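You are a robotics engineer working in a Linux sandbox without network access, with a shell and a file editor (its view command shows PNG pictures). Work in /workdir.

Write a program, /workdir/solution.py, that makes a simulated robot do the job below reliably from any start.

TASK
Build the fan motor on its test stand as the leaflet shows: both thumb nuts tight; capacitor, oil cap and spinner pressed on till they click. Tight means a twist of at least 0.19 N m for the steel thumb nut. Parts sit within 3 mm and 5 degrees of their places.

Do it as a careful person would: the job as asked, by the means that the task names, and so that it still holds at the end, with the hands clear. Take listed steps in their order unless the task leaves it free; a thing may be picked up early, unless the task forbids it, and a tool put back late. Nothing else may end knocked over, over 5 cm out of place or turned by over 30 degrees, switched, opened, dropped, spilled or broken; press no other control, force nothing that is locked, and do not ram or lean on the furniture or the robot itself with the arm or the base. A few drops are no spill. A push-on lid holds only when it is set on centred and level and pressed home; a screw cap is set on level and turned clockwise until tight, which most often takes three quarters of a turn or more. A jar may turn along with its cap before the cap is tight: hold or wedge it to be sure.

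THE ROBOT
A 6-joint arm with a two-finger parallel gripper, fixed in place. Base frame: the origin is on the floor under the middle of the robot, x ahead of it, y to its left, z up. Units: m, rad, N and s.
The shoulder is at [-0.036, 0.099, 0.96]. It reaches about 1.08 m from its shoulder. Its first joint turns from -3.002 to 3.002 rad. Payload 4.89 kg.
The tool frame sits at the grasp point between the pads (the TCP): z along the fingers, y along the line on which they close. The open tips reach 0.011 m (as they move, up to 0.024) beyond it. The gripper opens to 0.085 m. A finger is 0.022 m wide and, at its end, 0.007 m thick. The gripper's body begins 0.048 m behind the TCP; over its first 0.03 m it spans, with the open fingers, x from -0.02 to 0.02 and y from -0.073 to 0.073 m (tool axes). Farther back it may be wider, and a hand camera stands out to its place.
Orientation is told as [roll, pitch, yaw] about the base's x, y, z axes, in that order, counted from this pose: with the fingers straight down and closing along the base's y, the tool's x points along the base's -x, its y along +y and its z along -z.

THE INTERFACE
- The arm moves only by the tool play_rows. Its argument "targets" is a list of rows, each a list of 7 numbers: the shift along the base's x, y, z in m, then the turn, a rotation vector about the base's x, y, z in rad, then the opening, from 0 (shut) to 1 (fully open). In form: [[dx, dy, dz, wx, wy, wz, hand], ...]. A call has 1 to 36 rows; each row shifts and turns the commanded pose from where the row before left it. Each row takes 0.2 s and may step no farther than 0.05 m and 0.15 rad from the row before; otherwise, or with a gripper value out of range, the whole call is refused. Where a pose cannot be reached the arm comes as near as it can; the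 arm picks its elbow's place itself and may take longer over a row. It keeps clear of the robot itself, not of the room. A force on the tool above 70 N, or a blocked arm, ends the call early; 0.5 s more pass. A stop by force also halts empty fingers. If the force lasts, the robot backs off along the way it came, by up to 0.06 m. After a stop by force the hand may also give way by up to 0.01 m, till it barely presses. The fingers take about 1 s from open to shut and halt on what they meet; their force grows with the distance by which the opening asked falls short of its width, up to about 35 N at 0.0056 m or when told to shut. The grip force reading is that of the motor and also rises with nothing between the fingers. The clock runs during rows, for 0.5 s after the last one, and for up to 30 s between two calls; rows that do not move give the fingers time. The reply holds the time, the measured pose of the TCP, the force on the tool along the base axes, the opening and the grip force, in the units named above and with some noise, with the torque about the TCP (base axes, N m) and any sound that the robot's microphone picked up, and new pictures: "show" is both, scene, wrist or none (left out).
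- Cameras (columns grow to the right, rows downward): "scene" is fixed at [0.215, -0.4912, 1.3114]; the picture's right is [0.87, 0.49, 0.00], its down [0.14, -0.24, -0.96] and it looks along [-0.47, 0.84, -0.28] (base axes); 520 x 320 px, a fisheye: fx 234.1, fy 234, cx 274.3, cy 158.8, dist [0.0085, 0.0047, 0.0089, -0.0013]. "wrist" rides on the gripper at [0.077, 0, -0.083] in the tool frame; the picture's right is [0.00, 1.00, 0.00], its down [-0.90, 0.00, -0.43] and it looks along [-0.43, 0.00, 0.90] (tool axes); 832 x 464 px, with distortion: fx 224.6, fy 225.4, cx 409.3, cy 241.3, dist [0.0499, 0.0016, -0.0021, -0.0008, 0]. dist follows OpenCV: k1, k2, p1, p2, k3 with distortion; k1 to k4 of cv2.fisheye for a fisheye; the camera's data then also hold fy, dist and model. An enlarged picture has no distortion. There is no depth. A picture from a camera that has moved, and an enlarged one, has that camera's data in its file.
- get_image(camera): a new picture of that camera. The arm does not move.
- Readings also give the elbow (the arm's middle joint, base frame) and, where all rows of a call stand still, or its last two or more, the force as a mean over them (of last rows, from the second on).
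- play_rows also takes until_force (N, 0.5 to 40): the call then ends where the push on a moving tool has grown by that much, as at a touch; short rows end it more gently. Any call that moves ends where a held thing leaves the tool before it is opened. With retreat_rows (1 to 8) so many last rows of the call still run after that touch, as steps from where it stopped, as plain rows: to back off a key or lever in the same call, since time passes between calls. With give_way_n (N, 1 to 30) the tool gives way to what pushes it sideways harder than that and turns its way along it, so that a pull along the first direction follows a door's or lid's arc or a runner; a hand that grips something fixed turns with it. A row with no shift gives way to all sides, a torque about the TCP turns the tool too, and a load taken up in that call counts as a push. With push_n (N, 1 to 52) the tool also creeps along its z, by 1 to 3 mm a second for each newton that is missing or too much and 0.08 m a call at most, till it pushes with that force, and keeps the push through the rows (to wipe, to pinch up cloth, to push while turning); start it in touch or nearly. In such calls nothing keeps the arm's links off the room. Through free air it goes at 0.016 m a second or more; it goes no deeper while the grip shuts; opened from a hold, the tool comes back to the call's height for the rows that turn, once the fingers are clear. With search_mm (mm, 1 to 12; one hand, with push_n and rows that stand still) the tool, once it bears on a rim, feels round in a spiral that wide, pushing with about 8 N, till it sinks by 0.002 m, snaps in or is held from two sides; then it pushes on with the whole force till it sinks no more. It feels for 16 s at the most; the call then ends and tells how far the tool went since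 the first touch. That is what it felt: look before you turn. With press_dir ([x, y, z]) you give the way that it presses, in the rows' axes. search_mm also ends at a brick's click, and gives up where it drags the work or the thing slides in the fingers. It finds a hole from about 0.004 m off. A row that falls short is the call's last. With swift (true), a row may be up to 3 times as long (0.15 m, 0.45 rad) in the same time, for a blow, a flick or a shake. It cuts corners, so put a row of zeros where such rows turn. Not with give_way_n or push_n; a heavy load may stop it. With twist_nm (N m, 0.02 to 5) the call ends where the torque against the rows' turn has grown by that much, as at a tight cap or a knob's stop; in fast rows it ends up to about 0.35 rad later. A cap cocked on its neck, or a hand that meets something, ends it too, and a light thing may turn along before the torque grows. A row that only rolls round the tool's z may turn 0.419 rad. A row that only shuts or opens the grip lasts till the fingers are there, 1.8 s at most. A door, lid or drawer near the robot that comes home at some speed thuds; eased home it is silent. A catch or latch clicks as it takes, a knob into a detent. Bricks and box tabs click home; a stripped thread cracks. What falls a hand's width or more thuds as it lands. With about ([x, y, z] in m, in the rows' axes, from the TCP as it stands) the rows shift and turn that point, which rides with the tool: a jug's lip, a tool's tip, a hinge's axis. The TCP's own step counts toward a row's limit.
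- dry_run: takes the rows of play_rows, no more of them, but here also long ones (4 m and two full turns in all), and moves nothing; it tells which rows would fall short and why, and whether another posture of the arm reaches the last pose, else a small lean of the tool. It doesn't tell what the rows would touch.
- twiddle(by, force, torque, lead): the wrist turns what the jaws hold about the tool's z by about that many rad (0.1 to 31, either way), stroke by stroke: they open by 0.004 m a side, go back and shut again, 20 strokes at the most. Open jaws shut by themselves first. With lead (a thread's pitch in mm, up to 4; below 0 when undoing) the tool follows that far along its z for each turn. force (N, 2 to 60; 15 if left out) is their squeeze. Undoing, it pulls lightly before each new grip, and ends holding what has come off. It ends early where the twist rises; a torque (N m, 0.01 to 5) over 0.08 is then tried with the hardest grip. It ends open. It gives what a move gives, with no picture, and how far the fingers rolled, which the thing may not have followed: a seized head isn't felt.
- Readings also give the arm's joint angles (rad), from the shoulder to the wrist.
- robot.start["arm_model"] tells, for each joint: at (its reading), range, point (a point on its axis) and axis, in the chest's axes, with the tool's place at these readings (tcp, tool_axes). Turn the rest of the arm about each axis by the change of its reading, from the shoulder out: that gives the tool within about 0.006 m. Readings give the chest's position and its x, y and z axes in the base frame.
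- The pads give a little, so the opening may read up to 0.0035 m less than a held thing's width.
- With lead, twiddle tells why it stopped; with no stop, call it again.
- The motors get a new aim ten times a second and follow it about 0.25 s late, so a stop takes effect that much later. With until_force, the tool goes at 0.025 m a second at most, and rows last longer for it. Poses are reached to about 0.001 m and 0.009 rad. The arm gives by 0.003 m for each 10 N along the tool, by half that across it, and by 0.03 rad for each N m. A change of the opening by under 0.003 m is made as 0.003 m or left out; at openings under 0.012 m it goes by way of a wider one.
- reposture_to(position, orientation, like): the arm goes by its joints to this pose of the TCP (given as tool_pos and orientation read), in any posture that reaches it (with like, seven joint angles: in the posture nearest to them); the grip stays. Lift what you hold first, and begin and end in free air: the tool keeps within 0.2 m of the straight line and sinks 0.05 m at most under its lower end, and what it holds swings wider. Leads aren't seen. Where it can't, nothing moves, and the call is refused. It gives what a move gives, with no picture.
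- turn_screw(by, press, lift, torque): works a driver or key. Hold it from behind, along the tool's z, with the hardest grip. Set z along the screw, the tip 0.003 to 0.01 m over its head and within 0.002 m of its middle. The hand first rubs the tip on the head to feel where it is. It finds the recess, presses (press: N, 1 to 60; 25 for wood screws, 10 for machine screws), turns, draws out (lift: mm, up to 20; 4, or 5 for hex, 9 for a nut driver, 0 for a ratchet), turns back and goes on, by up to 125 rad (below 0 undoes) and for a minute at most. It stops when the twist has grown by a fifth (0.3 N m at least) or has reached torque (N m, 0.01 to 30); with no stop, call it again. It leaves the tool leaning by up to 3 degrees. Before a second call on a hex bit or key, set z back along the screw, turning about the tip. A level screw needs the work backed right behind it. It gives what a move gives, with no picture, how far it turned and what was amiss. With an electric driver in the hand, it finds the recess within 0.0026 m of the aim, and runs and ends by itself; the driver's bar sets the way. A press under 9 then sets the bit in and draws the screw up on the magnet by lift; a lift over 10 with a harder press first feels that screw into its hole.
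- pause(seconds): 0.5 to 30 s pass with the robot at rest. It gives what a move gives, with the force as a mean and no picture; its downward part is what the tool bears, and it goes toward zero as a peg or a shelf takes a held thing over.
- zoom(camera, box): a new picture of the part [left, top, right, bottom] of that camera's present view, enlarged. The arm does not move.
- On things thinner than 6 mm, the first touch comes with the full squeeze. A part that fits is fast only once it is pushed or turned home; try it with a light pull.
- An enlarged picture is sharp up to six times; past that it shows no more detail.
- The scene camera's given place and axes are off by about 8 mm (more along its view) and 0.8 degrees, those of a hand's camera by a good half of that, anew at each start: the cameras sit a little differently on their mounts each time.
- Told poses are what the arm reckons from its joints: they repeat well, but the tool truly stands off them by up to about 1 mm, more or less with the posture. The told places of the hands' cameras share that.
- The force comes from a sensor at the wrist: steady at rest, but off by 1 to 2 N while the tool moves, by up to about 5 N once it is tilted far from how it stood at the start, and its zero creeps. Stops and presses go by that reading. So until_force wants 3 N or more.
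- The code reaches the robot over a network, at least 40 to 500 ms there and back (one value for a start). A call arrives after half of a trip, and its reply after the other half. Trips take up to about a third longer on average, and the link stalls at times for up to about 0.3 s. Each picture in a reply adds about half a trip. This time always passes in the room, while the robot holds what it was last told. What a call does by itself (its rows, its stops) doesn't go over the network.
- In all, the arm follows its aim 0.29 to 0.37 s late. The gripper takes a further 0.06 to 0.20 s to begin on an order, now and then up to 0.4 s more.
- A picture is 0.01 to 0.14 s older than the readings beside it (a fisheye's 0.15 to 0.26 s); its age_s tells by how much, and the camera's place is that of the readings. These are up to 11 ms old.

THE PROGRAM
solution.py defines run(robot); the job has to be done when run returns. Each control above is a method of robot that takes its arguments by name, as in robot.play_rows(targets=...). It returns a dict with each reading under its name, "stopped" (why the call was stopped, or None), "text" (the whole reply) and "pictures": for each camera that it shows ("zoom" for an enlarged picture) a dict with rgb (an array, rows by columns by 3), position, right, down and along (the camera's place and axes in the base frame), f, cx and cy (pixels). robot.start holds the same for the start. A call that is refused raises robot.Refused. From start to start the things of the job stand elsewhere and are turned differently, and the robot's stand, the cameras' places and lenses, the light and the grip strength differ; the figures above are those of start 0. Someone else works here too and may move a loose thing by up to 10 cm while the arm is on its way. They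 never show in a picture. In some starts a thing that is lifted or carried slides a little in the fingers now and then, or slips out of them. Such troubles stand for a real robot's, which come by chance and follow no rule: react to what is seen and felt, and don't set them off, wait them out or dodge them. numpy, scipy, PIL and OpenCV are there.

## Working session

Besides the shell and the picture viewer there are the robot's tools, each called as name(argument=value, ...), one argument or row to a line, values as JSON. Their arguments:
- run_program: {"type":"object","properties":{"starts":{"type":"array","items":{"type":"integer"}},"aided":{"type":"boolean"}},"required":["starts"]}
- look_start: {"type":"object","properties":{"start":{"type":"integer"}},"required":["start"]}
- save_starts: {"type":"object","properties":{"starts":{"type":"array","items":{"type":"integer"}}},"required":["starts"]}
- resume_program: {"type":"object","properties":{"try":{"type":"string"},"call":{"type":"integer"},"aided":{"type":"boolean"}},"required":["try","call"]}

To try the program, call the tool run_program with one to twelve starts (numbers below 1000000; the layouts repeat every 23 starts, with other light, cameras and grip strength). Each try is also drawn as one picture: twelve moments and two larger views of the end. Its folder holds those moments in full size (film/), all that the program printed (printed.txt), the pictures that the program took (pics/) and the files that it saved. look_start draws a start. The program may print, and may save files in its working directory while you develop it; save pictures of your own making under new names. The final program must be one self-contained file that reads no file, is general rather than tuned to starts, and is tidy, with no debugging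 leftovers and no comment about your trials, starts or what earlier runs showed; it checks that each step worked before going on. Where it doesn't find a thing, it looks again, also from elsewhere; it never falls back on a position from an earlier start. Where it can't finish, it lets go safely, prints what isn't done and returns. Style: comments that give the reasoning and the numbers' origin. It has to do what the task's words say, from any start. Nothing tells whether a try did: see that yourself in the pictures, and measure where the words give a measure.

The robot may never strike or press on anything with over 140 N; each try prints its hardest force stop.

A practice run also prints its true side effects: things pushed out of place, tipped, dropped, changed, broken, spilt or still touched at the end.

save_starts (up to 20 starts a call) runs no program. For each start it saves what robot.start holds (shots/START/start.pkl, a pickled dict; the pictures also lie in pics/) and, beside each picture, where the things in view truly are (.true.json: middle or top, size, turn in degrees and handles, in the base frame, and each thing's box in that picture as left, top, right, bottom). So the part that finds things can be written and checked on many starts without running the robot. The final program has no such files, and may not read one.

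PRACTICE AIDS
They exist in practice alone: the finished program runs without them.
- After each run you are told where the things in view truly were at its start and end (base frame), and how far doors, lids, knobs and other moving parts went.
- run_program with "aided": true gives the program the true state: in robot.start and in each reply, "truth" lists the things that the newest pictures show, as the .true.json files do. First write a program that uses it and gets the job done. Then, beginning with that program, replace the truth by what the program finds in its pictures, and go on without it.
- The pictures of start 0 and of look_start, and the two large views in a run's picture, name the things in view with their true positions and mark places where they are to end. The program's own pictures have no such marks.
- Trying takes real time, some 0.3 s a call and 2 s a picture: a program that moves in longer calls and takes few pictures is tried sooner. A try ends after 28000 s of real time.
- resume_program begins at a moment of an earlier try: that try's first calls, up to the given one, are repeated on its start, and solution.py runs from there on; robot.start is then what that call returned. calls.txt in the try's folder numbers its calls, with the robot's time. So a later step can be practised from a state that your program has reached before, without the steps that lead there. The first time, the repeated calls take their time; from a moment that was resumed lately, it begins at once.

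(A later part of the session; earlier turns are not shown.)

```bash
cd /workdir && cat src/85_carry.py src/80_workplace.py
```

```text
# ------------------------------------------------------------------- carrying

def stillness(shape, before, after):
    """The share of a held part's edges that two (view, pose) sights show in the same place."""
    edges, found = visible_edges(before[0], shape, before[1]), []
    if len(edges[0]) < 8:
        return 0.0
    for view, T in (before, after):
        points, pixels, normals, length = outline_in(view, T, *edges)
        scale = view.scale(points)
        off, clear = nearest_edge(view, pixels, normals, int(1 * MM * scale.mean()) + 1)
        found.append((off / scale, clear))
    (first, clear), (second, still_clear) = found
    # Between the pads a part can only move up or down in the picture. An edge that has faded
    # tells little, since light and background change on the way.
    weight = clear * length * abs(normals[:, 1])
    return weight @ (still_clear * (abs(first - second) < 0.3 * MM)) / max(weight @ (0.8 * still_clear + 0.2), 1e-9)


class Carrier:
    """Takes a part, carries it, and keeps track of how it sits between the fingers."""

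    def __init__(self, work):
        self.work, self.arm = work, work.arm
        self.thing = self.move = self.sight = None
        self.held = None    # the part's pose in the tool frame, while there is one

    @property
    def part(self):
        return self.arm.tool @ self.held

    def take(self, thing, move):
        """Grips a part and lifts it."""
        work, arm, kind, grip = self.work, self.arm, thing.kind, move.grip
        grasp = inv(move.start) @ move.pick
        work.travel(pose(p=0.028 * way_out(move.pick)) @ move.start @ grasp, grip.opening)
        # A last look, since someone may have moved it meanwhile.
        view = work.snap(at(thing.pose, kind.shape.middle), kind.shape.radius + 0.012)
        play = play_of(kind.shape, move.start, thing.centre, np.diag([1, 1, 0.1]) * MM, [0.5 * DEG * UP])
        T, support = fit_edges(kind.shape, move.start, [view], 2 * MM, play,
                               screens(thing.centre, kind.shape.radius, work.others(thing)))
        if support < 0.55 * min(thing.support, kind.clear) or np.linalg.norm((T - move.start)[:3, 3]) > 2.5 * MM:
            raise Mishap(f"the {kind.name} is not where it was")
        self.thing, self.move, self.sight = thing, move, None
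        arm.follow(T @ grasp, step=0.004, until_force=6)
        if np.linalg.norm((arm.tool - T @ grasp)[:3, 3]) > 2.5 * MM:
            self.give_up("the fingers met something")
        arm.grip(grip.shut)
        if not self.holding or arm.width > grip.width + 2.5 * MM:
            self.give_up("the fingers did not close on it as they should")
        # The pads centre and square the part; along them it stays where it lay.
        self.held = inv(grasp)
        self.held[[0, 2], 3] += (inv(arm.tool) @ T @ grasp)[[0, 2], 3]
        if not self.see_hold():
            self.give_up("it cannot be made out between the fingers")
        # No part weighs near 15 N; a pull as great is one that is caught.
        if not self.carry([shift(z=0.03) @ arm.tool], 0.005, until_force=15):
            self.give_up("it does not come free")

    @property
    def holding(self):
        grip = self.move.grip
        return self.arm.width > max(grip.shut + 0.5 * MM, grip.width - 5.5 * MM, grip.width / 2)

    def let_go(self):
        """Opens the fingers and draws them off the part."""
        arm = self.arm
        if self.held is not None:
            self.thing.pose, self.held = self.part, None
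        arm.grip(self.move.grip.opening)
        arm.follow(pose(p=0.02 * way_out(arm.tool)) @ arm.tool, step=0.008)

    def give_up(self, why):
        self.let_go()
        raise Mishap(f"{self.thing.kind.name}: {why}")

    def check(self):
        if not self.holding:
            self.give_up("it slipped out of the fingers")

    def carry(self, stations, step=0.03, **options):
        """Follows stations with the part; tells whether the arm went all the way."""
        went = self.arm.follow(*stations, step=step, **options)
        self.check()
        return went

    def bring(self, goal):
        """Carries the part to a pose in free air; tells whether it can be made out there."""
        load = [apply(self.held, self.thing.kind.shape.sparse)]
        target = self.arm.kin.drawn_in(goal @ inv(self.held), 0.003)
        for _ in range(3):
            if all(self.carry(leg) for leg in self.work.route(target, load, self.thing)):
                return self.see_hold()
        raise Mishap("the arm stopped on its way: " + self.arm.reading["stopped"])

    def see_hold(self):
        """Measures how the part sits between the pads; tells whether it could be made out.

        One view tells little about depth, so the part counts as lying where the grasp put it
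        unless the picture has changed or fits badly. Only then may it have slid or turned.
        """
        kind, grip = self.thing.kind, self.move.grip
        view = self.work.snap(at(self.part, kind.shape.middle), kind.shape.radius + 0.014)
        tool, squash = view.told @ inv(CAMERA), grip.squash(self.arm.width)
        start, pivot = tool @ self.held @ squash, at(tool, [0, 0, tip_reach(grip.width) - 5 * MM])
        (x, y, z), down = tool[:3, :3].T, -way_out(tool)
        if self.sight and stillness(kind.shape, self.sight, (view, start)) > 0.5:
            return True

        def fit(slide, pitch, shifts, turns):
            T = pose(turn(pitch * DEG * y), pivot + slide * MM * down) @ shift(*-pivot) @ start
            turns = np.array(turns + [2 * T[:3, 2]] * (not grip.length)) * DEG
            return fit_edges(kind.shape, T, [view], 2.5 * MM,
                             play_of(kind.shape, T, pivot, np.array([0.3 * y, *shifts]) * MM, turns))

        support = 0
        if not self.sight:
            lay_askew = angle(self.move.start[:3, 2], UP) > 1e-3
            T, support = fit(0, 0, [0.4 * x, 0.3 * z], [(2.5 if lay_askew else 0.7) * y, 0.7 * x])
        if support < 0.5 * kind.clear:
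            # A plain slide under its weight is likelier than a turn, which has to fit clearly better.
            slid = [fit(slide, 0, [0.2 * x, 2 * down], [y, x]) for slide in (0, 3, 6, 9, 13)]
            turned = [fit(slide, pitch, [x, z, 2 * down], [5 * y, 3 * x])
                      for slide in (0, 3, 6, 10) for pitch in (0, -8, 8, -18, 18)]
            T, support = max(slid + [(T, support - 0.08) for T, support in turned], key=lambda found: found[1])
        if support > 0.45 * kind.clear:
            self.held, self.sight = inv(tool) @ T @ inv(squash), (view, T)
        return support > 0.45 * kind.clear

    def set_down(self, goal):
        """Puts the part down on the bench, by touch."""
        self.bring(shift(z=0.015) @ goal)
        self.carry([shift(z=0.008) @ goal @ inv(self.held)], 0.002, until_force=4)
        self.arm.lower((self.part - goal)[2, 3] + 2 * MM, 3.5)
        self.let_go()

    def put_away(self):
        """Frees the hand of a part that it still holds: on bare bench, or else where it came from."""
        if self.held is not None:
            terrain, self.thing.pose = self.work.terrain(self.thing), self.part
            choices = [(12, self.move.start)]
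            for poses, price in stopovers(terrain, self.thing):
                tools = poses @ inv(self.held)
                cost = price + terrain.rate(tools, self.move.grip.hand.lots, 0.03) + 12 * abs(tools[:, 2, 1])
                choices.append((cost.min(), poses[cost.argmin()]))
            self.set_down(min(choices, key=lambda choice: choice[0])[1])


# -------------------------------------------------------------- the workplace

def aimed(axes, point, distance, pitch, side=0.0):
    """The tool pose with these axes whose camera sees a point so far off, and so far from the
    tool's z toward the fingers and sideways."""
    return pose(axes, point - axes @ (distance * unit([-np.tan(pitch), np.tan(side), 1]) + CAMERA[:3, 3]))


class Workplace:
    """What is where on the bench, as the hand camera shows it, and the ways over it."""

    def __init__(self, robot):
        self.robot, self.arm = robot, Arm(robot)
        self.kin = self.arm.kin
        self.lens = robot.start["pictures"]["wrist"]
        self.mount_error, self.biases = np.eye(4), []
        # A first guess for a bench of the usual height; the calibration measures it.
        self.bench = self.kin.base[2] - 0.2
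        self.things = []
        self.cast = self.ground = self.stand = self.mapped = None

    def others(self, thing):
        return [other for other in self.things if other is not thing]

    def loose(self, kind=None):
        return [t for t in self.things if not (t.fitted or t.kind.fixed) and kind in (None, t.kind)]

    def terrain(self, without=None):
        state = [thing.pose.tobytes() for thing in self.others(without)]
        if self.mapped is None or self.mapped[0] != state:
            self.mapped = state, Terrain(self.kin, self.ground, self.others(without))
        return self.mapped[1]

    def route(self, goal, load=(), without=None):
        """Three legs to a pose: up, across and down, as low as hand and load can go. A part that
        slips from the fingers then has no long fall."""
        def column(T, top):
            rises = np.linspace(0, top - T[2, 3], int((top - T[2, 3]) / 0.025) + 2)
            return self.kin.drawn_in(pose(p=np.outer(rises, UP)) @ T, min(0.006, self.kin.solve(T)[1]))

        terrain, here = self.terrain(without), self.arm.tool
        lots = [(np.vstack([ANY_HAND.lots[2][0], ANY_HAND.fingers.cover(10 * MM), *load]), 2)]
        for top in max(here[2, 3], goal[2, 3]) + np.arange(0, 0.3, 0.015):
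            up, down = column(here, top), column(goal, top)[::-1]
            across = np.vstack([up[-1:], self.kin.between(up[-1], down[0], 0.015, 0.06)])
            if (terrain.room(shift(z=-0.006) @ across, lots) == 4).all():
                break
        return [leg[1:] if np.ptp(leg, axis=0).max() > 0.1 * MM else [] for leg in (up, [up[-1], down[0]], down)]

    def travel(self, goal, opening=FULL_OPENING):
        """Takes the empty hand to a pose in free air. The fingers move once they are clear."""
        arm = self.arm
        for _ in range(3):
            up, across, down = self.route(goal)
            if arm.follow(*up):
                if opening != arm.opening:
                    arm.grip(opening)
                if arm.follow(*across) and arm.follow(*down):
                    return
        raise Mishap("the arm stopped on its way: " + arm.reading["stopped"])

    def snap(self, point, radius):
        """An enlarged picture of a ball."""
        lens, size = self.lens, np.array(self.lens["rgb"].shape[1::-1])
        due = self.arm.tool @ CAMERA
        q = at(inv(due), point)
        flat = q[:2] / q[2]
        middle = flat * (1 + lens["dist"][0] * flat @ flat) * lens["f"] + (lens["cx"], lens["cy"])
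        half = size * np.clip(lens["f"] * radius / q[2] / size[1], 1 / 12, 0.48)
        middle = np.clip(middle, half, size - half)
        reply = self.robot.zoom(camera="wrist", box=[float(v) for v in (*(middle - half), *(middle + half))])
        picture, gap = reply["pictures"]["zoom"], round(self.arm.width / MM)
        # The camera's told pose is the steadier one, but it stands off the tool's by about 1 mm
        # and 2 mrad in the base frame. The mean over all pictures takes that out.
        told = told_pose(picture)
        self.biases.append([(told - due)[:3, 3], rotvec((told @ inv(due))[:3, :3])])
        offset, skew = np.mean(self.biases, 0)
        told = pose(turn(-skew) @ told[:3, :3], told[:3, 3] - offset)
        return View(picture, told, self.mount_error, [(hand_of(gap, gap).fingers, told @ inv(CAMERA))])

    def look(self, point, radius, distance, count=2, target=None):
        """Views of a ball from as different sides as reach, room and clear sight allow."""
        azimuth = self.kin.azimuth(point)
        poses = np.array([aimed(tool_axes(azimuth + yaw * DEG, lean * DEG, azimuth), point, distance + more,
                                pitch * DEG, side * DEG)
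                          for yaw in (-70, -35, 0, 35, 70) for lean in (0, 15, 30) for more in (0, 0.07)
                          for pitch in (-4, 11) for side in (-28, 0, 28)])
        sights = (poses @ CAMERA)[:, :3, 3] - point
        cost = self.terrain().rate(shift(z=-0.015) @ poses, ANY_HAND.lots, 0.03)
        cost += 15 * np.linalg.norm(sights, axis=1) + np.linalg.norm(poses[:, :3, 3] - self.arm.tool[:3, 3], axis=1)
        if target is not None:
            # Only what stands well beside the target counts as being in the way.
            lines = point + unit(sights)[:, None] * np.arange(0.015, 0.2, 0.003)[:, None]
            terrain = self.terrain(target)
            cost += 0.4 * np.minimum((terrain.limits[1][terrain.index(lines)] > lines[..., 2]).sum(1), 8)
        if not np.isfinite(cost).any():
            raise Mishap("the camera cannot be brought to look there")
        spread = 7 * np.minimum(angle(sights[:, None], sights), 45 * DEG)
        chosen = list(np.unravel_index((cost[:, None] + cost - spread).argmin(), spread.shape))
        while len(chosen) < count:
            chosen.append((cost - 2 * spread[chosen].min(0)).argmin())
        views = []
        while chosen:
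            chosen.sort(key=lambda k: -np.linalg.norm(poses[k] - self.arm.tool))
            self.travel(poses[chosen.pop()])
            views.append(self.snap(point, radius))
        return views

    def spot(self, radius, azimuth):
        return self.kin.base * [1, 1, 0] + radius * heading(azimuth) + self.bench * UP

    def overlook(self, T, point, radius):
        """A view from a pose that is higher than anything on the bench."""
        if self.ground:
            self.travel(self.kin.drawn_in(T))
        else:
            self.arm.follow(self.kin.drawn_in(T))
        return self.snap(point, radius)

    def face_stand(self):
        """The azimuth of the stand, from wide views to either side of where the arm starts."""
        first, best = self.kin.azimuth(self.arm.tool[:3, 3]), (0, None)
        for azimuth in first + np.array([0, -35, 35, -70, 70]) * DEG:
            T = pose(tool_axes(azimuth, 10 * DEG), self.spot(0.56, azimuth) + 0.39 * UP)
            view = self.overlook(T, at(T @ CAMERA, UP), 0.92)
            best = max(best, spot_stand(view, self.bench), key=lambda found: found[0])
            if best[0] > 0.45:
                break
        if best[0] < 0.2:
            raise Mishap("the test stand is nowhere to be seen")
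        return self.kin.azimuth(best[1])

    def sweep(self, azimuth, span=35 * DEG, outward=0.0):
        """Views along three arcs, which cover all of the bench that the arm reaches."""
        views = []
        for radius, lean, pitch, distance, count, way in (
                (0.6, 0, 3, 0.37, 5, 1), (0.745, 4, 7, 0.38, 6, -1), (0.89, 17, 10, 0.41, 7, 1)):
            for a in azimuth + way * np.linspace(-span, span, count):
                point = self.spot(radius + outward, a)
                T = aimed(tool_axes(a, lean * DEG), point, distance, pitch * DEG)
                views.append(self.overlook(T, point, 0.42 * distance))
        return views

    def calibration_views(self, point, azimuth):
        """Views of one place with the hand turned and leant every way."""
        poses = [aimed(tool_axes(azimuth + yaw * DEG, lean * DEG, azimuth + toward * DEG),
                       point, 0.33 if lean > 0 else 0.31, 5 * DEG) for yaw, lean, toward in (
            (100, 0, 0), (55, 35, 55), (0, -15, 0), (0, 35, 0), (-55, 35, -55), (-100, 0, 0))]
        return [self.overlook(T, point, 0.135) for T in poses]

    def survey(self):
        """Calibrates the camera and finds stand, boards and kit; if need be, anew from other places."""
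        for aside in np.array([0, 6, -6]) * DEG:
            with suppress(Mishap):
                azimuth = self.face_stand() + aside
                views = self.sweep(azimuth) + self.calibration_views(self.spot(0.71, azimuth), azimuth)
                cast = cast_by_bench([view.rgb for view in views])
                mount_error, bench = calibrate(views, [paints(v.rgb, cast)["bench"] for v in views], self.bench)
                self.stand = Search(views, bench, cast).slab(STAND)
                if self.stand:
                    break
        else:
            raise Trouble("the test stand was not found")
        self.mount_error, self.bench, self.cast = mount_error, bench, cast_by_stand(views, self.stand.pose)
        search = Search(views, self.bench, self.cast, [self.stand])
        search.complete([(board, 1) for board in BOARDS])
        search.complete(KIT)
        self.things, self.ground = search.known, Ground(self.kin, search, self.stand.centre)

    def take_stock(self):
        """Looks closer at doubtful parts, and for missing ones: the hand must keep clear of them
        long before their turn. What is not found now is sought again then."""
        for thing in self.loose():
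            if thing.support < thing.kind.clear and not self.confirm(thing):
                self.things.remove(thing)
        for kind, count in KIT:
            for _ in range(count - len(self.loose(kind))):
                with suppress(Trouble):
                    self.seek(kind)

    def quest(self, views, kind, thing=None, stray=0.17):
        return Quest(views, self.cast, self.terrain(thing), self.others(thing), kind, stray)

    def seek(self, kind, near=None):
        """Looks for a part that is not where it was: round about, then over all the bench.
        A doubtful find counts only if there is no better."""
        azimuth, finds = self.kin.azimuth(self.stand.centre), []
        for views_of, stray in ((lambda: self.look(near * [1, 1, 0] + self.bench * UP, 0.17, 0.34, 4), 0.3),
                                (lambda: self.sweep(azimuth), 0.25),
                                (lambda: self.sweep(azimuth, 48 * DEG, -0.04), 0.5))[near is None:]:
            for thing in self.quest(views_of(), kind, stray=stray).candidates():
                self.things.append(thing)
                if self.confirm(thing):
                    if thing.support > 0.8 * kind.clear:
                        return thing
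                    finds.append(thing)
                self.things.remove(thing)
        if not finds:
            raise Trouble(f"no {kind.name} was found")
        self.things.append(max(finds, key=lambda thing: thing.support))
        return self.things[-1]

    def close_views(self, thing, count):
        shape = thing.kind.shape
        return self.look(at(thing.pose, shape.middle), shape.radius + 0.022, 0.19 + shape.radius / 2, count, thing)

    def confirm(self, thing):
        """Measures a loose part from close by; tells whether it is still there."""
        kind = thing.kind
        views = self.close_views(thing, 3 if kind.vague > 5 * DEG else 2)
        search = self.quest(views, kind, thing)
        found = search.recognise(kind, thing.centre, [], [thing.pose])
        if found is None or found.support < kind.clear:
            found = search.recognise(kind, thing.centre, np.vstack(kind.tilts), [thing.pose])
        if found:
            thing.pose, thing.support = found.pose, found.support
        return found is not None

    def track(self, thing):
        """A loose part as it lies now, wherever it has got to."""
        if thing in self.things and self.confirm(thing):
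            return thing
        self.things = self.others(thing)
        return self.seek(thing.kind, thing.centre)

    def fit_stand(self, views):
        T, support = fit_edges(STAND.shape, self.stand.pose, views, 3 * MM, FLAT,
                               screens(self.stand.centre, 0.1, self.others(self.stand)))
        # The fan's blades are no screens, yet they hide some two fifths of the stand's edges.
        under_fan = any(t.kind is FAN and np.linalg.norm((t.centre - T[:3, 3])[:2]) < 0.05 for t in self.things)
        return T, support / (0.6 if under_fan else 1)

    def move_stand(self, T):
        """The stand is not fixed to the bench; all that is fitted goes with it."""
        for thing in self.things:
            if thing.fitted:
                thing.pose = T @ inv(self.stand.pose) @ thing.pose
        self.stand.pose = T

    def inspect(self, height=0.0):
        """Views of the motor about a height; they tell anew where the stand is, and the end of the shaft."""
        for _ in range(3):
            views = self.look(at(self.stand.pose, np.clip(height, 0.06, 0.095) * UP), 0.1, 0.25)
            T, support = self.fit_stand(views)
            if support > 0.7 * STAND.clear:
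                break
            found = Search(self.look(self.stand.centre, 0.21, 0.42, 4), self.bench, self.cast).slab(STAND)
            self.move_stand((found or self.stand).pose)
        else:
            raise Trouble("the test stand cannot be made out")
        self.move_stand(T)
        for rotor in (t for t in self.things if t.fitted and t.kind is ROTOR):
            rotor.pose = self.fit_rotor(views, rotor).pose
        return views

    def fit_rotor(self, views, rotor):
        """Until the upper bearing is in, the rotor leans in the lower one by up to 4 degrees."""
        pivot = at(self.stand.pose @ ROTOR_STEP.place, 0.01 * UP)
        hiding, fits = screens(pivot, 0.1, self.others(rotor)), []
        for lean in (0 * UP, *(2.4 * DEG * heading(np.arange(6) * np.pi / 3))):
            T = pose(turn(lean), pivot) @ shift(z=-0.01)
            play = play_of(ROTOR.shape, T, pivot, np.diag([0.4, 0.4, 2]) * MM, 3 * DEG * np.eye(3)[:2])
            fits.append(Thing(ROTOR, *fit_edges(ROTOR.shape, T, views, 3 * MM, play, hiding)))
        return max(fits, key=lambda fit: fit.support)
```

```bash
cd /workdir && cat src/60_room.py src/70_steps.py
```

```text
# --------------------------------------------------------- room for the hand

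class Hand:
    """The hand in the tool frame, with its fingers anywhere between two openings (mm).

    Sizes of fingers and palm are those of the robot's description; links, camera and the
    housings behind them were measured in pictures of the hand.
    """

    def __init__(self, narrow, wide):
        def pair(depth, inner, outer, low, high):
            outline = octagon(depth, outer - inner)
            return [(outline + (0, side * (inner + outer) / 2), low, high) for side in (-1, 1)]

        front, back = tip_reach(np.array([narrow, wide]) * MM) / MM
        inner, outer = narrow / 2, wide / 2
        self.fingers = Shape(blocks=pair(22, inner, outer + 7.5, back - 9, front)
                             + pair(22, inner, outer + 14, back - 38, back - 9))
        self.body = Shape([(0, 0, 38, -200, -92)], pair(40, inner + 2, outer + 33, -48, back - 38) + [
            (octagon(40, 132 + wide / 4), -92, -48), (octagon(25, 28) + (-42.5, 0), -119, -83),
            (octagon(64, 28) + (68, 0), -115, -83)])
        corners = [[*corner, front * MM] for block in self.fingers.blocks[:2] for corner in block[0]]
        # Lots of points, each with the step in Terrain.MARGINS that it starts at. The few
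        # corners of the tips come first, since they rule out most poses.
        self.lots = [(np.array(corners), 0), (self.fingers.cover(4 * MM), 0), (self.body.cover(10 * MM), 2)]


hand_of = lru_cache(maxsize=None)(Hand)
ANY_HAND = Hand(0, FULL_OPENING / MM)


class Ground:
    """The bench without the kit: its height with what stands on it, and where it is bare."""

    def __init__(self, kin, search, middle):
        self.level, views = search.bench, search.views
        self.grid = grid = Grid(middle - 0.62, middle + 0.62, 1.5 * MM)

        def agreed(mask_of, least_width):
            masks = [np.uint8(mask_of(view, search.paint[view])) for view in views]
            cells = np.uint8(search.share(masks, self.level, grid) > 0.5)
            cells = cv2.morphologyEx(cells, cv2.MORPH_CLOSE, disc(4))
            return cv2.morphologyEx(cells, cv2.MORPH_OPEN, disc(least_width / 2 / grid.cell))

        # The leaflet and the old fan's housing are brighter in all colours than wood is in red.
        bright = 0.85 * np.median([np.median(view.rgb[..., 0]) for view in views])
        tall = agreed(lambda v, paint: search.backdrop[v] & ~paint["teal"] & (v.rgb.min(2) > bright), 0.012)
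        boxes = agreed(lambda v, paint: search.backdrop[v] & paint["red"], 0.03)
        self.bare = agreed(lambda v, paint: paint["wood"], 0.02)
        # Seen from the robot, tall things hide all behind their foot. Behind it they are taken
        # to rise like the leaflet, which leans back by 20 degrees and is 0.26 m high.
        polar = dict(center=tuple(grid.cells(kin.base)), maxRadius=1000)
        tall, bare = (cv2.warpPolar(mask, (1000, 3600), flags=cv2.WARP_FILL_OUTLIERS, **polar)
                      for mask in (tall, self.bare))
        behind = np.maximum.accumulate(tall & (np.cumsum(bare, 1) > 60), 1)
        # The leaflet's dark drawings leave gaps of up to 6 degrees.
        behind = np.cumsum(cv2.morphologyEx(behind, cv2.MORPH_CLOSE, np.ones((61, 1))), 1) * grid.cell
        rise = cv2.warpPolar(np.float32(np.minimum(behind / np.tan(20 * DEG), 0.28)), grid.shape[::-1],
                             flags=cv2.WARP_INVERSE_MAP | cv2.WARP_FILL_OUTLIERS, **polar)
        self.top = np.float32(self.level + np.maximum(rise, 0.06 * boxes))


class Terrain:
    """The height of everything on the bench, cell by cell. All counts as solid down to the
    bench, so from a pose that has room the way straight up is free as well."""

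    MARGINS = np.array([1.5, 3, 4.5, 7.5, 10.5, 15]) * MM    # sideways
    HEADROOM = np.array([0.4, 1.5, 2, 2.5, 4, 6]) * MM       # and upward, with each of them
    JOINT = 0.058                                            # radius of the wrist's housings

    def __init__(self, kin, ground, things):
        self.kin, self.ground, self.grid, self.top = kin, ground, ground.grid, ground.top.copy()
        for thing in things:
            skin = thing.skin
            np.maximum.at(self.top.ravel(), self.index(skin), skin[:, 2])
        self.top = cv2.morphologyEx(self.top, cv2.MORPH_CLOSE, np.ones((3, 3)))
        self.limits = [(cv2.dilate(self.top, disc(round(margin / self.grid.cell))) + headroom).ravel()
                       for margin, headroom in zip(self.MARGINS, self.HEADROOM)]
        span = 2 * int(self.JOINT / self.grid.cell) + 1
        self.joint_limit = cv2.dilate(self.top, np.ones((span, span))).ravel() + self.JOINT

    def index(self, points):
        rows, columns = self.grid.shape
        u, v = (np.clip((points[..., k] - self.grid.origin[k]) / self.grid.cell + 0.5, 0, size - 1)
                .astype(int) for k, size in enumerate((columns, rows)))
        return v * columns + u

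    def room(self, poses, lots):
        """For each tool pose, how many of four growing margins hand and arm keep."""
        centre, wrist, beside, elbow = self.kin.solve(poses)[2]
        joints = np.stack([centre, wrist, (wrist + beside) / 2]
                          + [beside + k * (elbow - beside) for k in (0, 0.2, 0.4)], 1)
        room = 4 * (joints[..., 2] > self.joint_limit[self.index(joints)]).all(1)
        # This is the planner's inner loop: single precision, and straight into cell numbers.
        rows, columns = self.grid.shape
        to_cells = np.diag([1 / self.grid.cell] * 2 + [1, 1]) @ shift(*(self.grid.cell / 2 - self.grid.origin))
        placing = np.float32(np.swapaxes(to_cells @ poses, 0, 1)[:3])
        for points, first in lots:
            alive, points = np.flatnonzero(room), np.float32(np.c_[points, np.ones(len(points))].T)
            for chunk in np.array_split(alive, len(alive) * points.shape[1] // 50000 + 1):
                u, v, z = placing[:, chunk] @ points
                cells = np.int32(v.clip(0, rows - 1)) * columns + np.int32(u.clip(0, columns - 1))
                for level in (3, 2, 1, 0):
                    hit = (z <= self.limits[first + level].take(cells)).any(1)
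                    chunk, z, cells = chunk[hit], z[hit], cells[hit]
                    room[chunk] = np.minimum(room[chunk], level)
        return room

    def rate(self, poses, lots, rise, budget=np.inf):
        """The cost of tool poses: infinite where they collide, where the arm cannot also reach so
        far above them, or beyond a budget. One unit is a slight drawback, five a grave one."""
        flat = poses.reshape(-1, 4, 4)
        budget = np.broadcast_to(budget, poses.shape[:-2]).ravel()
        lean = angle(flat[:, :3, 2], -UP)
        cost = np.where(lean < 72 * DEG, 1.5 * (lean / (45 * DEG)) ** 3, np.inf)
        fit = np.flatnonzero(cost < budget)
        raised = shift(z=rise) @ flat[fit]
        joints, left, _ = self.kin.solve(raised)
        cost[fit] += np.where(self.kin.reaches(flat[fit]) & self.kin.reaches(raised),
                              0.2 * abs(joints[:, 5]) + 2 * np.maximum(1 - left / 0.025, 0), np.inf)
        fit = cost < budget
        cost[fit] += np.array([np.inf, 4, 1.5, 0.5, 0])[self.room(flat[fit], lots)]
        return np.where(fit, cost, np.inf).reshape(poses.shape[:-2])

    def free_spots(self, radius, count=4):
        """Bare places in easy reach where a part may be put down, with their costs."""
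        flat = self.ground.bare & (self.top < self.ground.level + 3 * MM)
        free = cv2.distanceTransform(flat, cv2.DIST_L2, 5)[::6, ::6].ravel() * self.grid.cell
        spots = self.grid.points(np.argwhere(np.ones_like(flat[::6, ::6]))[:, ::-1] * 6, self.ground.level)
        reach = np.linalg.norm((spots - self.kin.base)[:, :2], axis=1)
        cost = np.where(free > radius + 0.02, 25 * np.maximum(0.11 - free, 0) + 8 * abs(reach - 0.72), np.inf)
        chosen = []
        while len(chosen) < count and cost.min() < 4:
            chosen.append((spots[cost.argmin()], cost.min()))
            cost[np.linalg.norm(spots - chosen[-1][0], axis=1) < 0.08] = np.inf
        return chosen


# -------------------------------------------------------------------- grasps

GAP = 3.5    # mm between an open pad and the part


class Grip:
    """A way to pinch a part, in mm: across its y between two heights, where it is so wide and
    flat for such a length; or, endwise, across its z on faces of that width.

    x: how far off the part's axis that is. give: how far a soft part is squashed.
    cost: as in Terrain.rate.
    """

    def __init__(self, kind, width, low, high, length=0, x=0, give=0, endwise=False, cost=0):
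        self.kind, self.length, self.endwise, self.cost = kind, length, endwise, cost
        self.face = 0.7 * np.array([width, width]) if endwise else np.array([length, high - low])
        self.frame = pose(turn([np.pi / 2 * endwise, 0, 0]), np.array([x, 0, (low + high) / 2]) * MM)
        width = high - low if endwise else width
        self.span = (width - give, width + 2 * GAP)
        self.width, self.opening = width * MM, (width + 2 * GAP) * MM
        # Only when told to shut do the fingers press with their whole force.
        self.shut = (width - give) * MM if give else 0.0

    @property
    def hand(self):
        return hand_of(*self.span)

    def squash(self, opening):
        """How the part is deformed between the pads, which sink into a soft one by 0.5 mm."""
        narrowed = min((opening + 0.5 * MM) / self.width, 1) if self.shut else 1
        return self.frame @ np.diag([1, narrowed, 1, 1]) @ inv(self.frame)

    @cached_property
    def grasps(self):
        """Tool poses in the part's frame and their costs, best first."""
        pitches = np.array([0, 6, 12, 18, 25, 32, 40, 48, 55, 62, 68, 75, 90, 105, 120, 135, 150, 165])
        pitches = np.r_[pitches, -pitches[1:], 180] if self.kind.folds or not self.endwise else [0, 180]
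        pitch, aside, depth = (v.ravel() for v in np.meshgrid(
            np.multiply(pitches, DEG), np.arange(-12, 13, 3.0), np.arange(-15, 22, 1.0)))
        axes = turn(np.outer(np.pi - pitch, [0, 1, 0]))
        tips = aside[:, None] * axes[..., 0] + depth[:, None] * axes[..., 2]
        # Where the face meets the pad, which is 22 wide and 37 long.
        across, up = (9j, 13j) if self.face[0] else (1j, 41j)
        face = np.mgrid[-0.5:0.5:across, 0:1, -0.5:0.5:up].reshape(3, -1).T * np.insert(self.face, 1, 0)
        x, z = (axes[..., k] @ face.T - reach[:, None] for k, reach in ((0, aside), (2, depth)))
        met = (abs(x) < 11) & (z < 0) & (z > -37)
        overlap = np.where(met, face[:, 2], -99).max(1) - np.where(met, face[:, 2], 99).min(1)
        off = abs(np.sum(x * met, 1)) / np.maximum(met.sum(1), 1)
        cost = (self.cost + 0.4 * (min(self.face[1], 13) - np.minimum(overlap, 13))
                + np.interp(off, [0, 7.5, 10], [0, 0.9, 4]) + 0.8 * abs(pitch) * (not self.endwise)
                + 0.03 * (abs(aside) + abs(depth - self.face[1] / 2)))
        if self.shut:
            # Pads that barely overlap a soft part may ride up over its edge.
            cost += 7 * np.maximum(5.2 - overlap, 0)
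        good = (overlap >= 3.2) & (off < 10) & (z.max(1) > -self.face[1] - 6) & (z.min(1) < -3)
        grasps, turns = pose(axes[good], tips[good] * MM) @ shift(z=-tip_reach(self.width)), np.eye(4)[None]
        if self.endwise:
            # The hand may come round the other way,
            turns = pose(turn([[0, 0, 0], [np.pi, 0, 0]]))
        elif self.kind.folds and not self.length:
            # and from any side to a round hub, but to a post only from its free sides.
            turns = spin(np.array([90, 270] if self.frame[0, 3] else range(0, 360 // self.kind.folds, 45)) * DEG)
        grasps = (self.frame @ turns[:, None] @ grasps).reshape(-1, 4, 4)
        # What hangs behind the fingers cannot be seen by the hand camera.
        hidden = np.maximum(-at(inv(grasps), self.kind.shape.middle)[:, 0] - 8 * MM, 0)
        cost = np.tile(cost[good], len(turns)) + 80 * hidden
        order = np.argsort(cost)
        return grasps[order], cost[order]

    def fits(self, grasp):
        """Whether the hand meets the part with the pads' faces only."""
        hand, skin = hand_of(self.width / MM + 1, self.span[1]), apply(inv(grasp), self.kind.shape.sparse)
        return not (hand.fingers.contains(skin, 0.3 * MM).any() or hand.body.contains(skin, 2 * MM).any())


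NUT_GRIP = Grip(NUT, 25, 8, 19)
GRIPS = (
    Grip(CAPACITOR, 26, 1, 39), Grip(CAPACITOR, 26, 0, 40, endwise=True),
    Grip(MOUNT, 18, 0, 14, give=4.5), Grip(MOUNT, 18, 0, 14, give=4, endwise=True),
    Grip(REAR, 36, 0, 6, length=88), Grip(REAR, 24, 6, 12, cost=2), Grip(REAR, 24, 0, 12, endwise=True, cost=3),
    Grip(REAR, 14, 6, 24, x=STUDS[1], cost=5),
    Grip(BEARING, 15.6, 0, 14), Grip(BEARING, 15.6, 0, 14, endwise=True),
    Grip(FELT, 28, 0, 7, give=4),
    Grip(STATOR, 58, 7, 25, length=56), Grip(STATOR, 55, 0.5, 31.5, endwise=True, cost=3),
    Grip(ROTOR, 5.4, 81, 120), Grip(ROTOR, 7.6, 43, 81), Grip(ROTOR, 37.2, 19, 43),
    Grip(SPACER, 14.2, 0, 11), Grip(SPACER, 14.2, 0, 11, endwise=True),
    Grip(FRONT, 36, 15, 21, length=88), Grip(FRONT, 24, 21, 27, cost=2),
    Grip(FRONT, 24, 15, 27, endwise=True, cost=3), Grip(FRONT, 14, 0, 15, x=STUDS[1], cost=5),
    NUT_GRIP, Grip(NUT, 14, 0, 19, endwise=True),
    Grip(CAP, 34.3, 0, 17), Grip(FAN, 30, 0, 28), Grip(SPINNER, 22, 0, 11.5))

Move = namedtuple("Move", "cost price grip start pick goal place")


def likenesses(kind, flips=False):
    """The moves that leave a part looking the same."""
    turns = spin(np.linspace(0, 2 * np.pi, kind.folds or 24, endpoint=False))
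    if flips and kind.reversible:
        return np.vstack([turns, turns @ pose(turn([np.pi, 0, 0]), kind.shape.height * UP)])
    return turns


def way_out(tool):
    """The steepest way up that runs along the pads, so that open fingers leave a part untouched."""
    closing = tool[..., :3, 1]
    return unit(UP - closing * closing[..., 2:])


def best_move(terrain, thing, goals, rise, shunned=()):
    """The best way to take a thing to one of some (poses, cost) goals in one grasp, or None.

    The arm must reach so far above the goal, too. Picks like the shunned ones are avoided.
    """
    def rate(poses, grip, rise, budget):
        slant = abs(poses[..., 2, 1])
        cost = terrain.rate(poses, grip.hand.lots, rise, budget - 6 * slant) + 6 * slant
        askew = np.isfinite(cost) & (slant > 0.1)
        backed = pose(p=0.02 * way_out(poses[askew])) @ poses[askew]
        cost[askew] += np.where(terrain.room(backed, grip.hand.lots) > 0, 0, np.inf)
        return cost

    starts = thing.pose @ likenesses(thing.kind, flips=True)
    ends = np.vstack([poses for poses, _ in goals])
    prices = np.concatenate([[price] * len(poses) for poses, price in goals])[:, None]
    best = None
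    for grip in (grip for grip in GRIPS if grip.kind is thing.kind):
        # One of the first grasps mostly does, so they are tried in growing lots.
        for grasps, cost in zip(*(np.split(v, 4 * np.arange(3, int(len(v) ** 0.5 / 2)) ** 2) for v in grip.grasps)):
            # Gains of less than a fifth of a unit are not worth the search.
            budget = (best.cost - 0.2 if best else np.inf) - cost
            if budget[0] < prices.min():
                break
            picks = starts[:, None] @ grasps
            taking = rate(picks, grip, 0.035, budget - prices.min())
            for tried in shunned:
                taking += 3 * (np.linalg.norm(picks[..., :3, :3] - tried[:3, :3], axis=(2, 3)) < 0.6)
            usable = np.flatnonzero(np.isfinite(taking).any(0))
            usable = usable[[grip.fits(grasp) for grasp in grasps[usable]]]
            giving = prices + rate(ends[:, None] @ grasps[usable], grip, rise,
                                   budget[usable] - taking[:, usable].min(0) - prices)
            total = cost[usable] + taking[:, usable].min(0) + giving.min(0)
            if total.min(initial=np.inf) < (best.cost if best else np.inf):
                n = total.argmin()
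                i, j, k = taking[:, usable[n]].argmin(), giving[:, n].argmin(), usable[n]
                best = Move(total[n], prices[j, 0], grip, starts[i], picks[i, k], ends[j], ends[j] @ grasps[k])
    return best


def stopovers(terrain, thing):
    """Poses in which a part may be put down to be taken anew, with their costs."""
    kind, goals = thing.kind, []
    yaws = spin(np.arange(0, 360, 15) * DEG)
    tilts = [] if kind is ROTOR else [(0, 0, 0)]
    if kind.folds:
        # A plate that has tumbled is let go with an edge on the bench, and tips onto its foot.
        # From upside down it may have to rest on its side first.
        tilts += [(roll, pitch, price) for roll, pitch, price in (
            (25, 0, 1.5), (45, 0, 3), (0, 25, 3), (0, 50, 5), (95, 0, 9), (145 if kind is REAR else 115, 0, 10))
            if (roll + pitch + 30) * DEG < thing.tilt]
    elif kind.shape.height < 21 * MM:
        # A squat part topples beyond some 45 degrees, so from 25 it settles on its foot.
        tilts.append((0, 25, 1.5))
    for spot, cost in terrain.free_spots(kind.shape.radius):
        attitudes = [(yaws @ pose(turn(np.array([roll, pitch, 0]) * side * DEG)), price)
                     for roll, pitch, price in tilts for side in (1, -1)[:1 + (price > 0)]]
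        for aside in () if thing.relaid else (-45, 0, 45):
            # Failing that it may lie with its top toward the robot, where a leaning hand comes from.
            facing = terrain.kin.azimuth(spot) + np.pi + aside * DEG
            lying = (spin(facing - np.arctan2(*thing.pose[1::-1, 2])) @ thing.pose if kind.folds
                     else pose(frame(heading(facing), UP)))
            attitudes.append((lying @ likenesses(kind), (16 if kind.folds else 6) + abs(aside) / 45))
        if np.linalg.norm((thing.centre - spot)[:2]) > 0.1:
            # As a last resort it is only brought out into the open, as it lies.
            attitudes.append((yaws @ thing.pose, 30))
        for poses, price in attitudes:
            foot = at(poses, kind.shape.middle)
            foot[:, 2] = apply(poses[0], kind.shape.sparse)[:, 2].min()
            goals.append((pose(p=spot - foot) @ poses, cost + price))
    return goals


def plan(terrain, thing, goals, rise, shunned=()):
    """The next move toward some goals, and whether it gets there; else it is a stopover."""
    direct = best_move(terrain, thing, goals, rise, shunned)
    # A part whose tilt cannot be seen well is first stood on the bench, which sets it upright.
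    sure = thing.kind.vague < 5 * DEG or angle(thing.pose[:3, 2], UP) < 1 * DEG
    if direct and direct.cost < 9 and sure:
        return direct, True
    stop = best_move(terrain, thing, stopovers(terrain, thing), 0.03, shunned)
    if stop and direct and sure:
        onward = best_move(terrain, Thing(thing.kind, stop.goal), goals, rise)
        if not onward or stop.cost - stop.price + onward.cost > direct.cost:
            stop = None
    return (stop, False) if stop else (direct, True)


# ---------------------------------------------------------------- the leaflet

class Step:
    """A part and its place on the stand, in mm.

    z: the height of its foot when it is home. entry: the same when it first meets stud, shaft
    or seat. guide: the kind of part that centres it at home. slides: it may be let go this far
    above home, where the hand would meet something, and slides the rest. turns: the last
    stretch, which it is screwed down.
    """

    def __init__(self, kind, z, entry, x=0, y=0, on_shaft=False, guide=None, slides=0, clicks=False, turns=0):
        self.kind, self.on_shaft, self.guide, self.clicks = kind, on_shaft, guide, clicks
        self.place = shift(x * MM, y * MM, z * MM)
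        self.rise, self.slides, self.turns = (entry - z) * MM, slides * MM, turns * MM

    def goals(self, stand):
        """Where the part may be let go, with the costs."""
        above = np.linspace(0, self.slides, int(np.ceil(self.slides / (4 * MM))) + 1)
        return [(stand @ self.place @ shift(z=self.turns + z) @ likenesses(self.kind), (z > 0) + 60 * z)
                for z in above]


ROTOR_STEP = Step(ROTOR, 29.5, 57.5, guide=FELT)
STEPS = (
    Step(CAPACITOR, 13.5, 23.5, *SOCKET, clicks=True),
    *(Step(MOUNT, 13.5, 104, x, slides=16) for x in STUDS),
    Step(REAR, 27.5, 104),
    Step(BEARING, 33.2, 39.5, guide=REAR),
    Step(FELT, 39.5, 47.2, guide=BEARING, slides=2.5),
    Step(STATOR, 45, 97),
    ROTOR_STEP,
    Step(SPACER, 72.5, 150, on_shaft=True, slides=12),
    Step(FRONT, 69.5, 135, on_shaft=True),
    *(Step(NUT, 91, 104, x, turns=5.3) for x in STUDS),
    Step(BEARING, 91, 150, on_shaft=True, guide=FRONT),
    Step(FELT, 97, 150, on_shaft=True, guide=BEARING, slides=2.5),
    Step(CAP, 90.3, 150, on_shaft=True, guide=FELT, clicks=True),
    Step(FAN, 111.2, 150, on_shaft=True, guide=ROTOR),
    Step(SPINNER, 141, 150, on_shaft=True, guide=ROTOR, clicks=True))
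```

```bash
cd /workdir && ./tr.sh 028_start43 2 2 | head -90; cat dev/drop.py
```

```text
STEP 2 rubber mount at call 191
 #197 confirm rubber mount True s0.92 [118.44 739.94 768.25] tilt0.0 yaw-9.8 |[-0.4 0.1 0.7] tilt 0 (est 0)
 #204 hold still- s0.64/0.64 moved [-0.13 0.26 -0.12] [0.13 -0.18 0.14] |[0.2 -0.3 0.6] tilt 0 (est 0)
 #205 take c8.9 w18.0/16.8 ff9 phi0 pick0 place0 goal [36. 0. 29.5] tilt0.0 yaw180.0 last look s0.89
 #207 t422 [146.74 -227.26 115.48] F [0.4 1. -0.5] Tz-0.01 w29.1 heard: thud 
 DROP rubber mount at [146.77 -227.24 122.48]
 #210 insert raised Mishap('rubber mount: it slipped out of the fingers')
 #217 confirm rubber mount False s0.92 [220.28 698.07 875.76] tilt0.1 yaw57.9 |[-59.3 25. -106.8] tilt 0 (est 0)
 #234 confirm rubber mount True s0.93 [161.25 722.9 768.26] tilt0.0 yaw-1.0 |[-0.2 0.1 0.7] tilt 0 (est 0)
 #234 seek rubber mount
 #241 hold still- s0.75/0.75 moved [0.14 0.15 0.09] [0.1 -0.17 -0.02] |[-0.4 0. 0.8] tilt 0 (est 0)
 #242 take c7.5 w18.0/16.4 ff8 phi0 pick0 place0 goal [36. 0. 29.5] tilt0.0 yaw180.0 last look s0.86
 #249 t500 u3.5 [36.56 0.04 102.67] F [-0.2 -0.1 -0.6] Tz-0.01 w16.4 T12
 #251 t504 u3.5 [36.34 0.24 90.57] F [0. 0.2 0.4] Tz0.00 w17.6 T3
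 #252 t506 push_=3.5 [36.29 -0.06 90.57] F [1.8 -1.6 2.5] Tz-0.01 w17.6 
 #254 t510 push_=3.5 [35.35 -0.24 89.17] F [0.4 0.3 -0.4] Tz0.01 w17.6  (x3)
 #257 insert raised Mishap('rubber mount: it slipped out of the fingers')
 #264 seat rubber mount 5.4 s0.72 [36.2 -0.17 18.89] tilt2.9 yaw179.9 |[-0.6 0.4 0.3] tilt 4 (est 3)
 #268 t538 u3.5 [28.63 -6.54 37.88] F [0.7 0.5 0.2] Tz0.04 w12.4 T15
 #269 t540 u6 [28.6 -6.57 37.71] F [0.6 0.7 0.8] Tz0.03 w12.4 T7
 #270 press
 #277 seat rubber mount 5.6 s0.70 [36.61 0.17 19.1] tilt4.5 yaw179.9 |[-0.6 -0.2 0.1] tilt 5 (est 5)
 #284 confirm rubber mount True s0.85 [454.3 601.71 778.91] tilt5.4 yaw42.9 |[-0.6 -0.3 0.1] tilt 5 (est 5)
 #292 hold still- s0.56/0.56 moved [-0.26 0.15 0.06] [-0.2 -1.23 -0.22] |[-0.1 -0.1 0.1] tilt 4 (est 4)
 #293 take c11.4 w18.0/18.0 ff11 phi31 pick27 place32 goal [36. 0. 29.5] tilt0.0 yaw150.0 last look s0.77
 #297 hold still0.73 s- moved [0. 0. 0.] [0. 0. 0.] |[-0.4 0.1 0.1] tilt 3 (est 0)
 #314 seat rubber mount 5.9 s0.77 [36.04 -0.19 19.45] tilt2.2 yaw149.9 |[0.2 0.5 0.8] tilt 3 (est 2)
 #319 t648 u6 [25.26 0.12 37.56] F [1.2 -0.1 1.6] Tz0.09 w12.0 T7
 #320 press
 #327 seat rubber mount 5.3 s0.73 [36.56 -0.11 18.75] tilt4.6 yaw149.9 |[-0.5 -0.2 0.5] tilt 5 (est 5)
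 #334 confirm rubber mount True s0.89 [453.98 602. 778.82] tilt5.6 yaw13.0 |[-0.4 -0.5 0.2] tilt 5 (est 6)
 #342 hold still- s0.63/0.63 moved [-0.04 0.07 0.09] [-0.13 -0.73 0.18] |[-0. 0.4 0.3] tilt 5 (est 5)
 #343 take c7.0 w18.0/18.0 ff12 phi13 pick18 place13 goal [78.19 555.04 3.8] tilt25.0 yaw138.4 last look s0.88
 #349 t707 u3.5 [78.17 555.34 3.7] F [0.6 0.2 0.5] Tz0.00 w18.0 T13
 #351 set_down [791.72 158.93 763.47] tilt24.9 yaw0.1
 #358 confirm rubber mount True s0.89 [792.91 159.25 759.51] tilt0.0 yaw1.6 |[0.1 -0.3 0.5] tilt 0 (est 0)
 #365 hold still- s0.63/0.63 moved [-0.27 0.02 0.03] [0.06 -0.03 0.02] |[-0.2 -0.2 0.5] tilt 0 (est 0)
 #366 take c7.4 w18.0/16.8 ff10 phi0 pick0 place0 goal [36. -0. 29.5] tilt0.0 yaw180.0 last look s0.90
 #386 seat rubber mount 5.4 s0.77 [36. 0.28 18.9] tilt2.6 yaw180.0 |[0.2 0.6 0.3] tilt 4 (est 3)
 #391 t799 u6 [26.2 -2.05 36.99] F [0.8 0.4 2.2] Tz0.04 w11.6 T7
 #392 press
 #398 seat rubber mount 4.1 s0.77 [36.36 0.11 17.6] tilt3.8 yaw180.0 |[-0.6 -0.3 0.6] tilt 5 (est 4)
 #405 confirm rubber mount True s0.78 [454.32 601.9 777.43] tilt5.1 yaw41.3 |[-0.6 -0.4 0.6] tilt 5 (est 5)
 #413 hold still- s0.59/0.59 moved [0.02 0.16 0.18] [-0.38 -1.85 0.38] |[-0.1 0.4 0.8] tilt 4 (est 3)
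 #414 take c11.6 w18.0/17.6 ff12 phi20 pick23 place18 goal [36. -0. 17.5] tilt0.0 yaw180.0 last look s0.85
 #423 t857 u3.5 [36.26 0.69 90.71] F [0.3 0.3 -0.9] Tz-0.01 w17.6 T4
 #424 t859 push_=3.5 [36.2 0.67 90.71] F [1.4 -1.4 3.6] Tz0.02 w17.6 
 #425 t860 push_=3.5 [36.36 0.56 85.09] F [0.1 2.2 0.4] Tz-0.04 w17.6 
 #426 t862 u3.5 [36.29 0.63 84.69] F [0.3 1.6 -0.7] Tz-0.04 w17.6 T4
 #427 t864 push_=3.5 [36.26 0.69 81.51] F [0.3 0.5 -0.2] Tz-0.05 w17.6 
 #428 t869 u3.5 [36.21 0.48 65.61] F [0.4 0.9 -0.8] Tz-0.04 w17.6 T22
 #440 seat rubber mount 0.4 s0.79 [35.93 0.27 13.89] tilt0.8 yaw180.0 |[0.2 -0. 0.3] tilt 0 (est 1)
 #440 fit DONE rubber mount t898 mem487 cpu48

# ---- dev fault injection: let go of a part in mid carry, to practise the recovery
_RNG=np.random.default_rng(int(_tm.time()*1e3)%100000+_os.getpid()); _DONE=set(); _ARMED=[None]
_bring=Carrier.bring
def _b(s,goal):
    k=sum(t.fitted for t in s.work.things)
    if k not in _DONE:
        _DONE.add(k)
        if _RNG.uniform()<float(open('/workdir/dev/drop.txt').read()): _ARMED[0]=[int(_RNG.uniform()<.5),s]
    try: return _bring(s,goal)
    finally: _ARMED[0]=None
Carrier.bring=_b
_play=Arm.play
def _p(s,rows,**o):
    A=_ARMED[0]
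    if A is None or len(rows)<3: return _play(s,rows,**o)
    if A[0]: A[0]=0; return _play(s,rows,**o)
    c=A[1]; _ARMED[0]=None; k=int(_RNG.integers(0,max(len(rows)-2,1))); op=min((c.move.grip.opening+.004)/FULL_OPENING,1)
    rows=[r if i<k else r[:6]+[op] for i,r in enumerate(rows[:k+3])]; _play(s,rows)
    _say('  DROP %s at %s'%(c.thing.kind.name,at(inv(c.work.stand.pose)@c.part,c.thing.kind.core)/MM)); _play(s,[s.row()]*2); return False
Arm.play=_p
```

```bash
cd /workdir && ls runs/028_start43 | head; ls runs/028_start43/pics | sed -n 1,400p | awk 'NR%1==0' | grep png | sed -n 55,100p | tr '\n' ' '; cat dev/rl.py; cat build.sh
```

```text
calls.txt
film
film.png
ground.pkl
holds.pkl
log.pkl
pics
printed.txt
solution.py
state0.pkl
138_zoom.png 150_zoom.png 153_zoom.png 156_zoom.png 160_zoom.png 163_zoom.png 166_zoom.png 170_zoom.png 173_zoom.png 176_zoom.png 179_zoom.png 183_zoom.png 186_zoom.png 189_zoom.png 195_zoom.png 198_zoom.png 204_zoom.png 205_zoom.png 220_zoom.png 223_zoom.png 226_zoom.png 229_zoom.png 234_zoom.png 237_zoom.png 248_zoom.png 251_zoom.png 254_zoom.png 256_zoom.png 259_zoom.png 263_zoom.png 266_zoom.png 269_zoom.png 274_zoom.png 277_zoom.png 281_zoom.png 282_zoom.png 298_zoom.png 301_zoom.png 312_zoom.png 315_zoom.png 318_zoom.png 323_zoom.png 328_zoom.png 331_zoom.png 336_zoom.png 338_zoom.png """run logs"""
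import pickle,glob,cv2,numpy as np
def log(d):
    st,L=pickle.load(open(f'/workdir/runs/{d}/log.pkl','rb'))
    files=sorted(glob.glob(f'/workdir/runs/{d}/pics/*_zoom.png'),key=lambda f:int(f.split('/')[-1].split('_')[0]))
    zs=[i for i,c in enumerate(L) if c[0]=='zoom']
    return st,L,{i+1:f for i,f in zip(zs,files[-len(zs):])}
def pic(F,n): return cv2.imread(F[n])[...,::-1].copy()
if __name__=='__main__':
    import sys; sys.path.insert(0,'/workdir/dev'); from mont import mont
    st,L,F=log(sys.argv[1]); ns=[int(a) for a in sys.argv[2:]]
    ims=[pic(F,n) for n in ns]; print([i.shape for i in ims])
    mont(ims,2 if len(ims)<=6 else 3,'/tmp/m.png',(760,424) if len(ims)<=6 else (560,312))
#!/bin/bash
# usage: build.sh [extra dev files]
cd /workdir; cat src/*.py "$@" > solution.py
```

```bash
cd /workdir && python3 dev/rl.py 028_start43 260 263 273 276 436 439
```

```text
Traceback (most recent call last):
  File "/workdir/dev/rl.py", line 12, in <module>
    ims=[pic(F,n) for n in ns]; print([i.shape for i in ims])
         ~~~^^^^^
  File "/workdir/dev/rl.py", line 8, in pic
    def pic(F,n): return cv2.imread(F[n])[...,::-1].copy()
                                    ~^^^
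KeyError: 260
```

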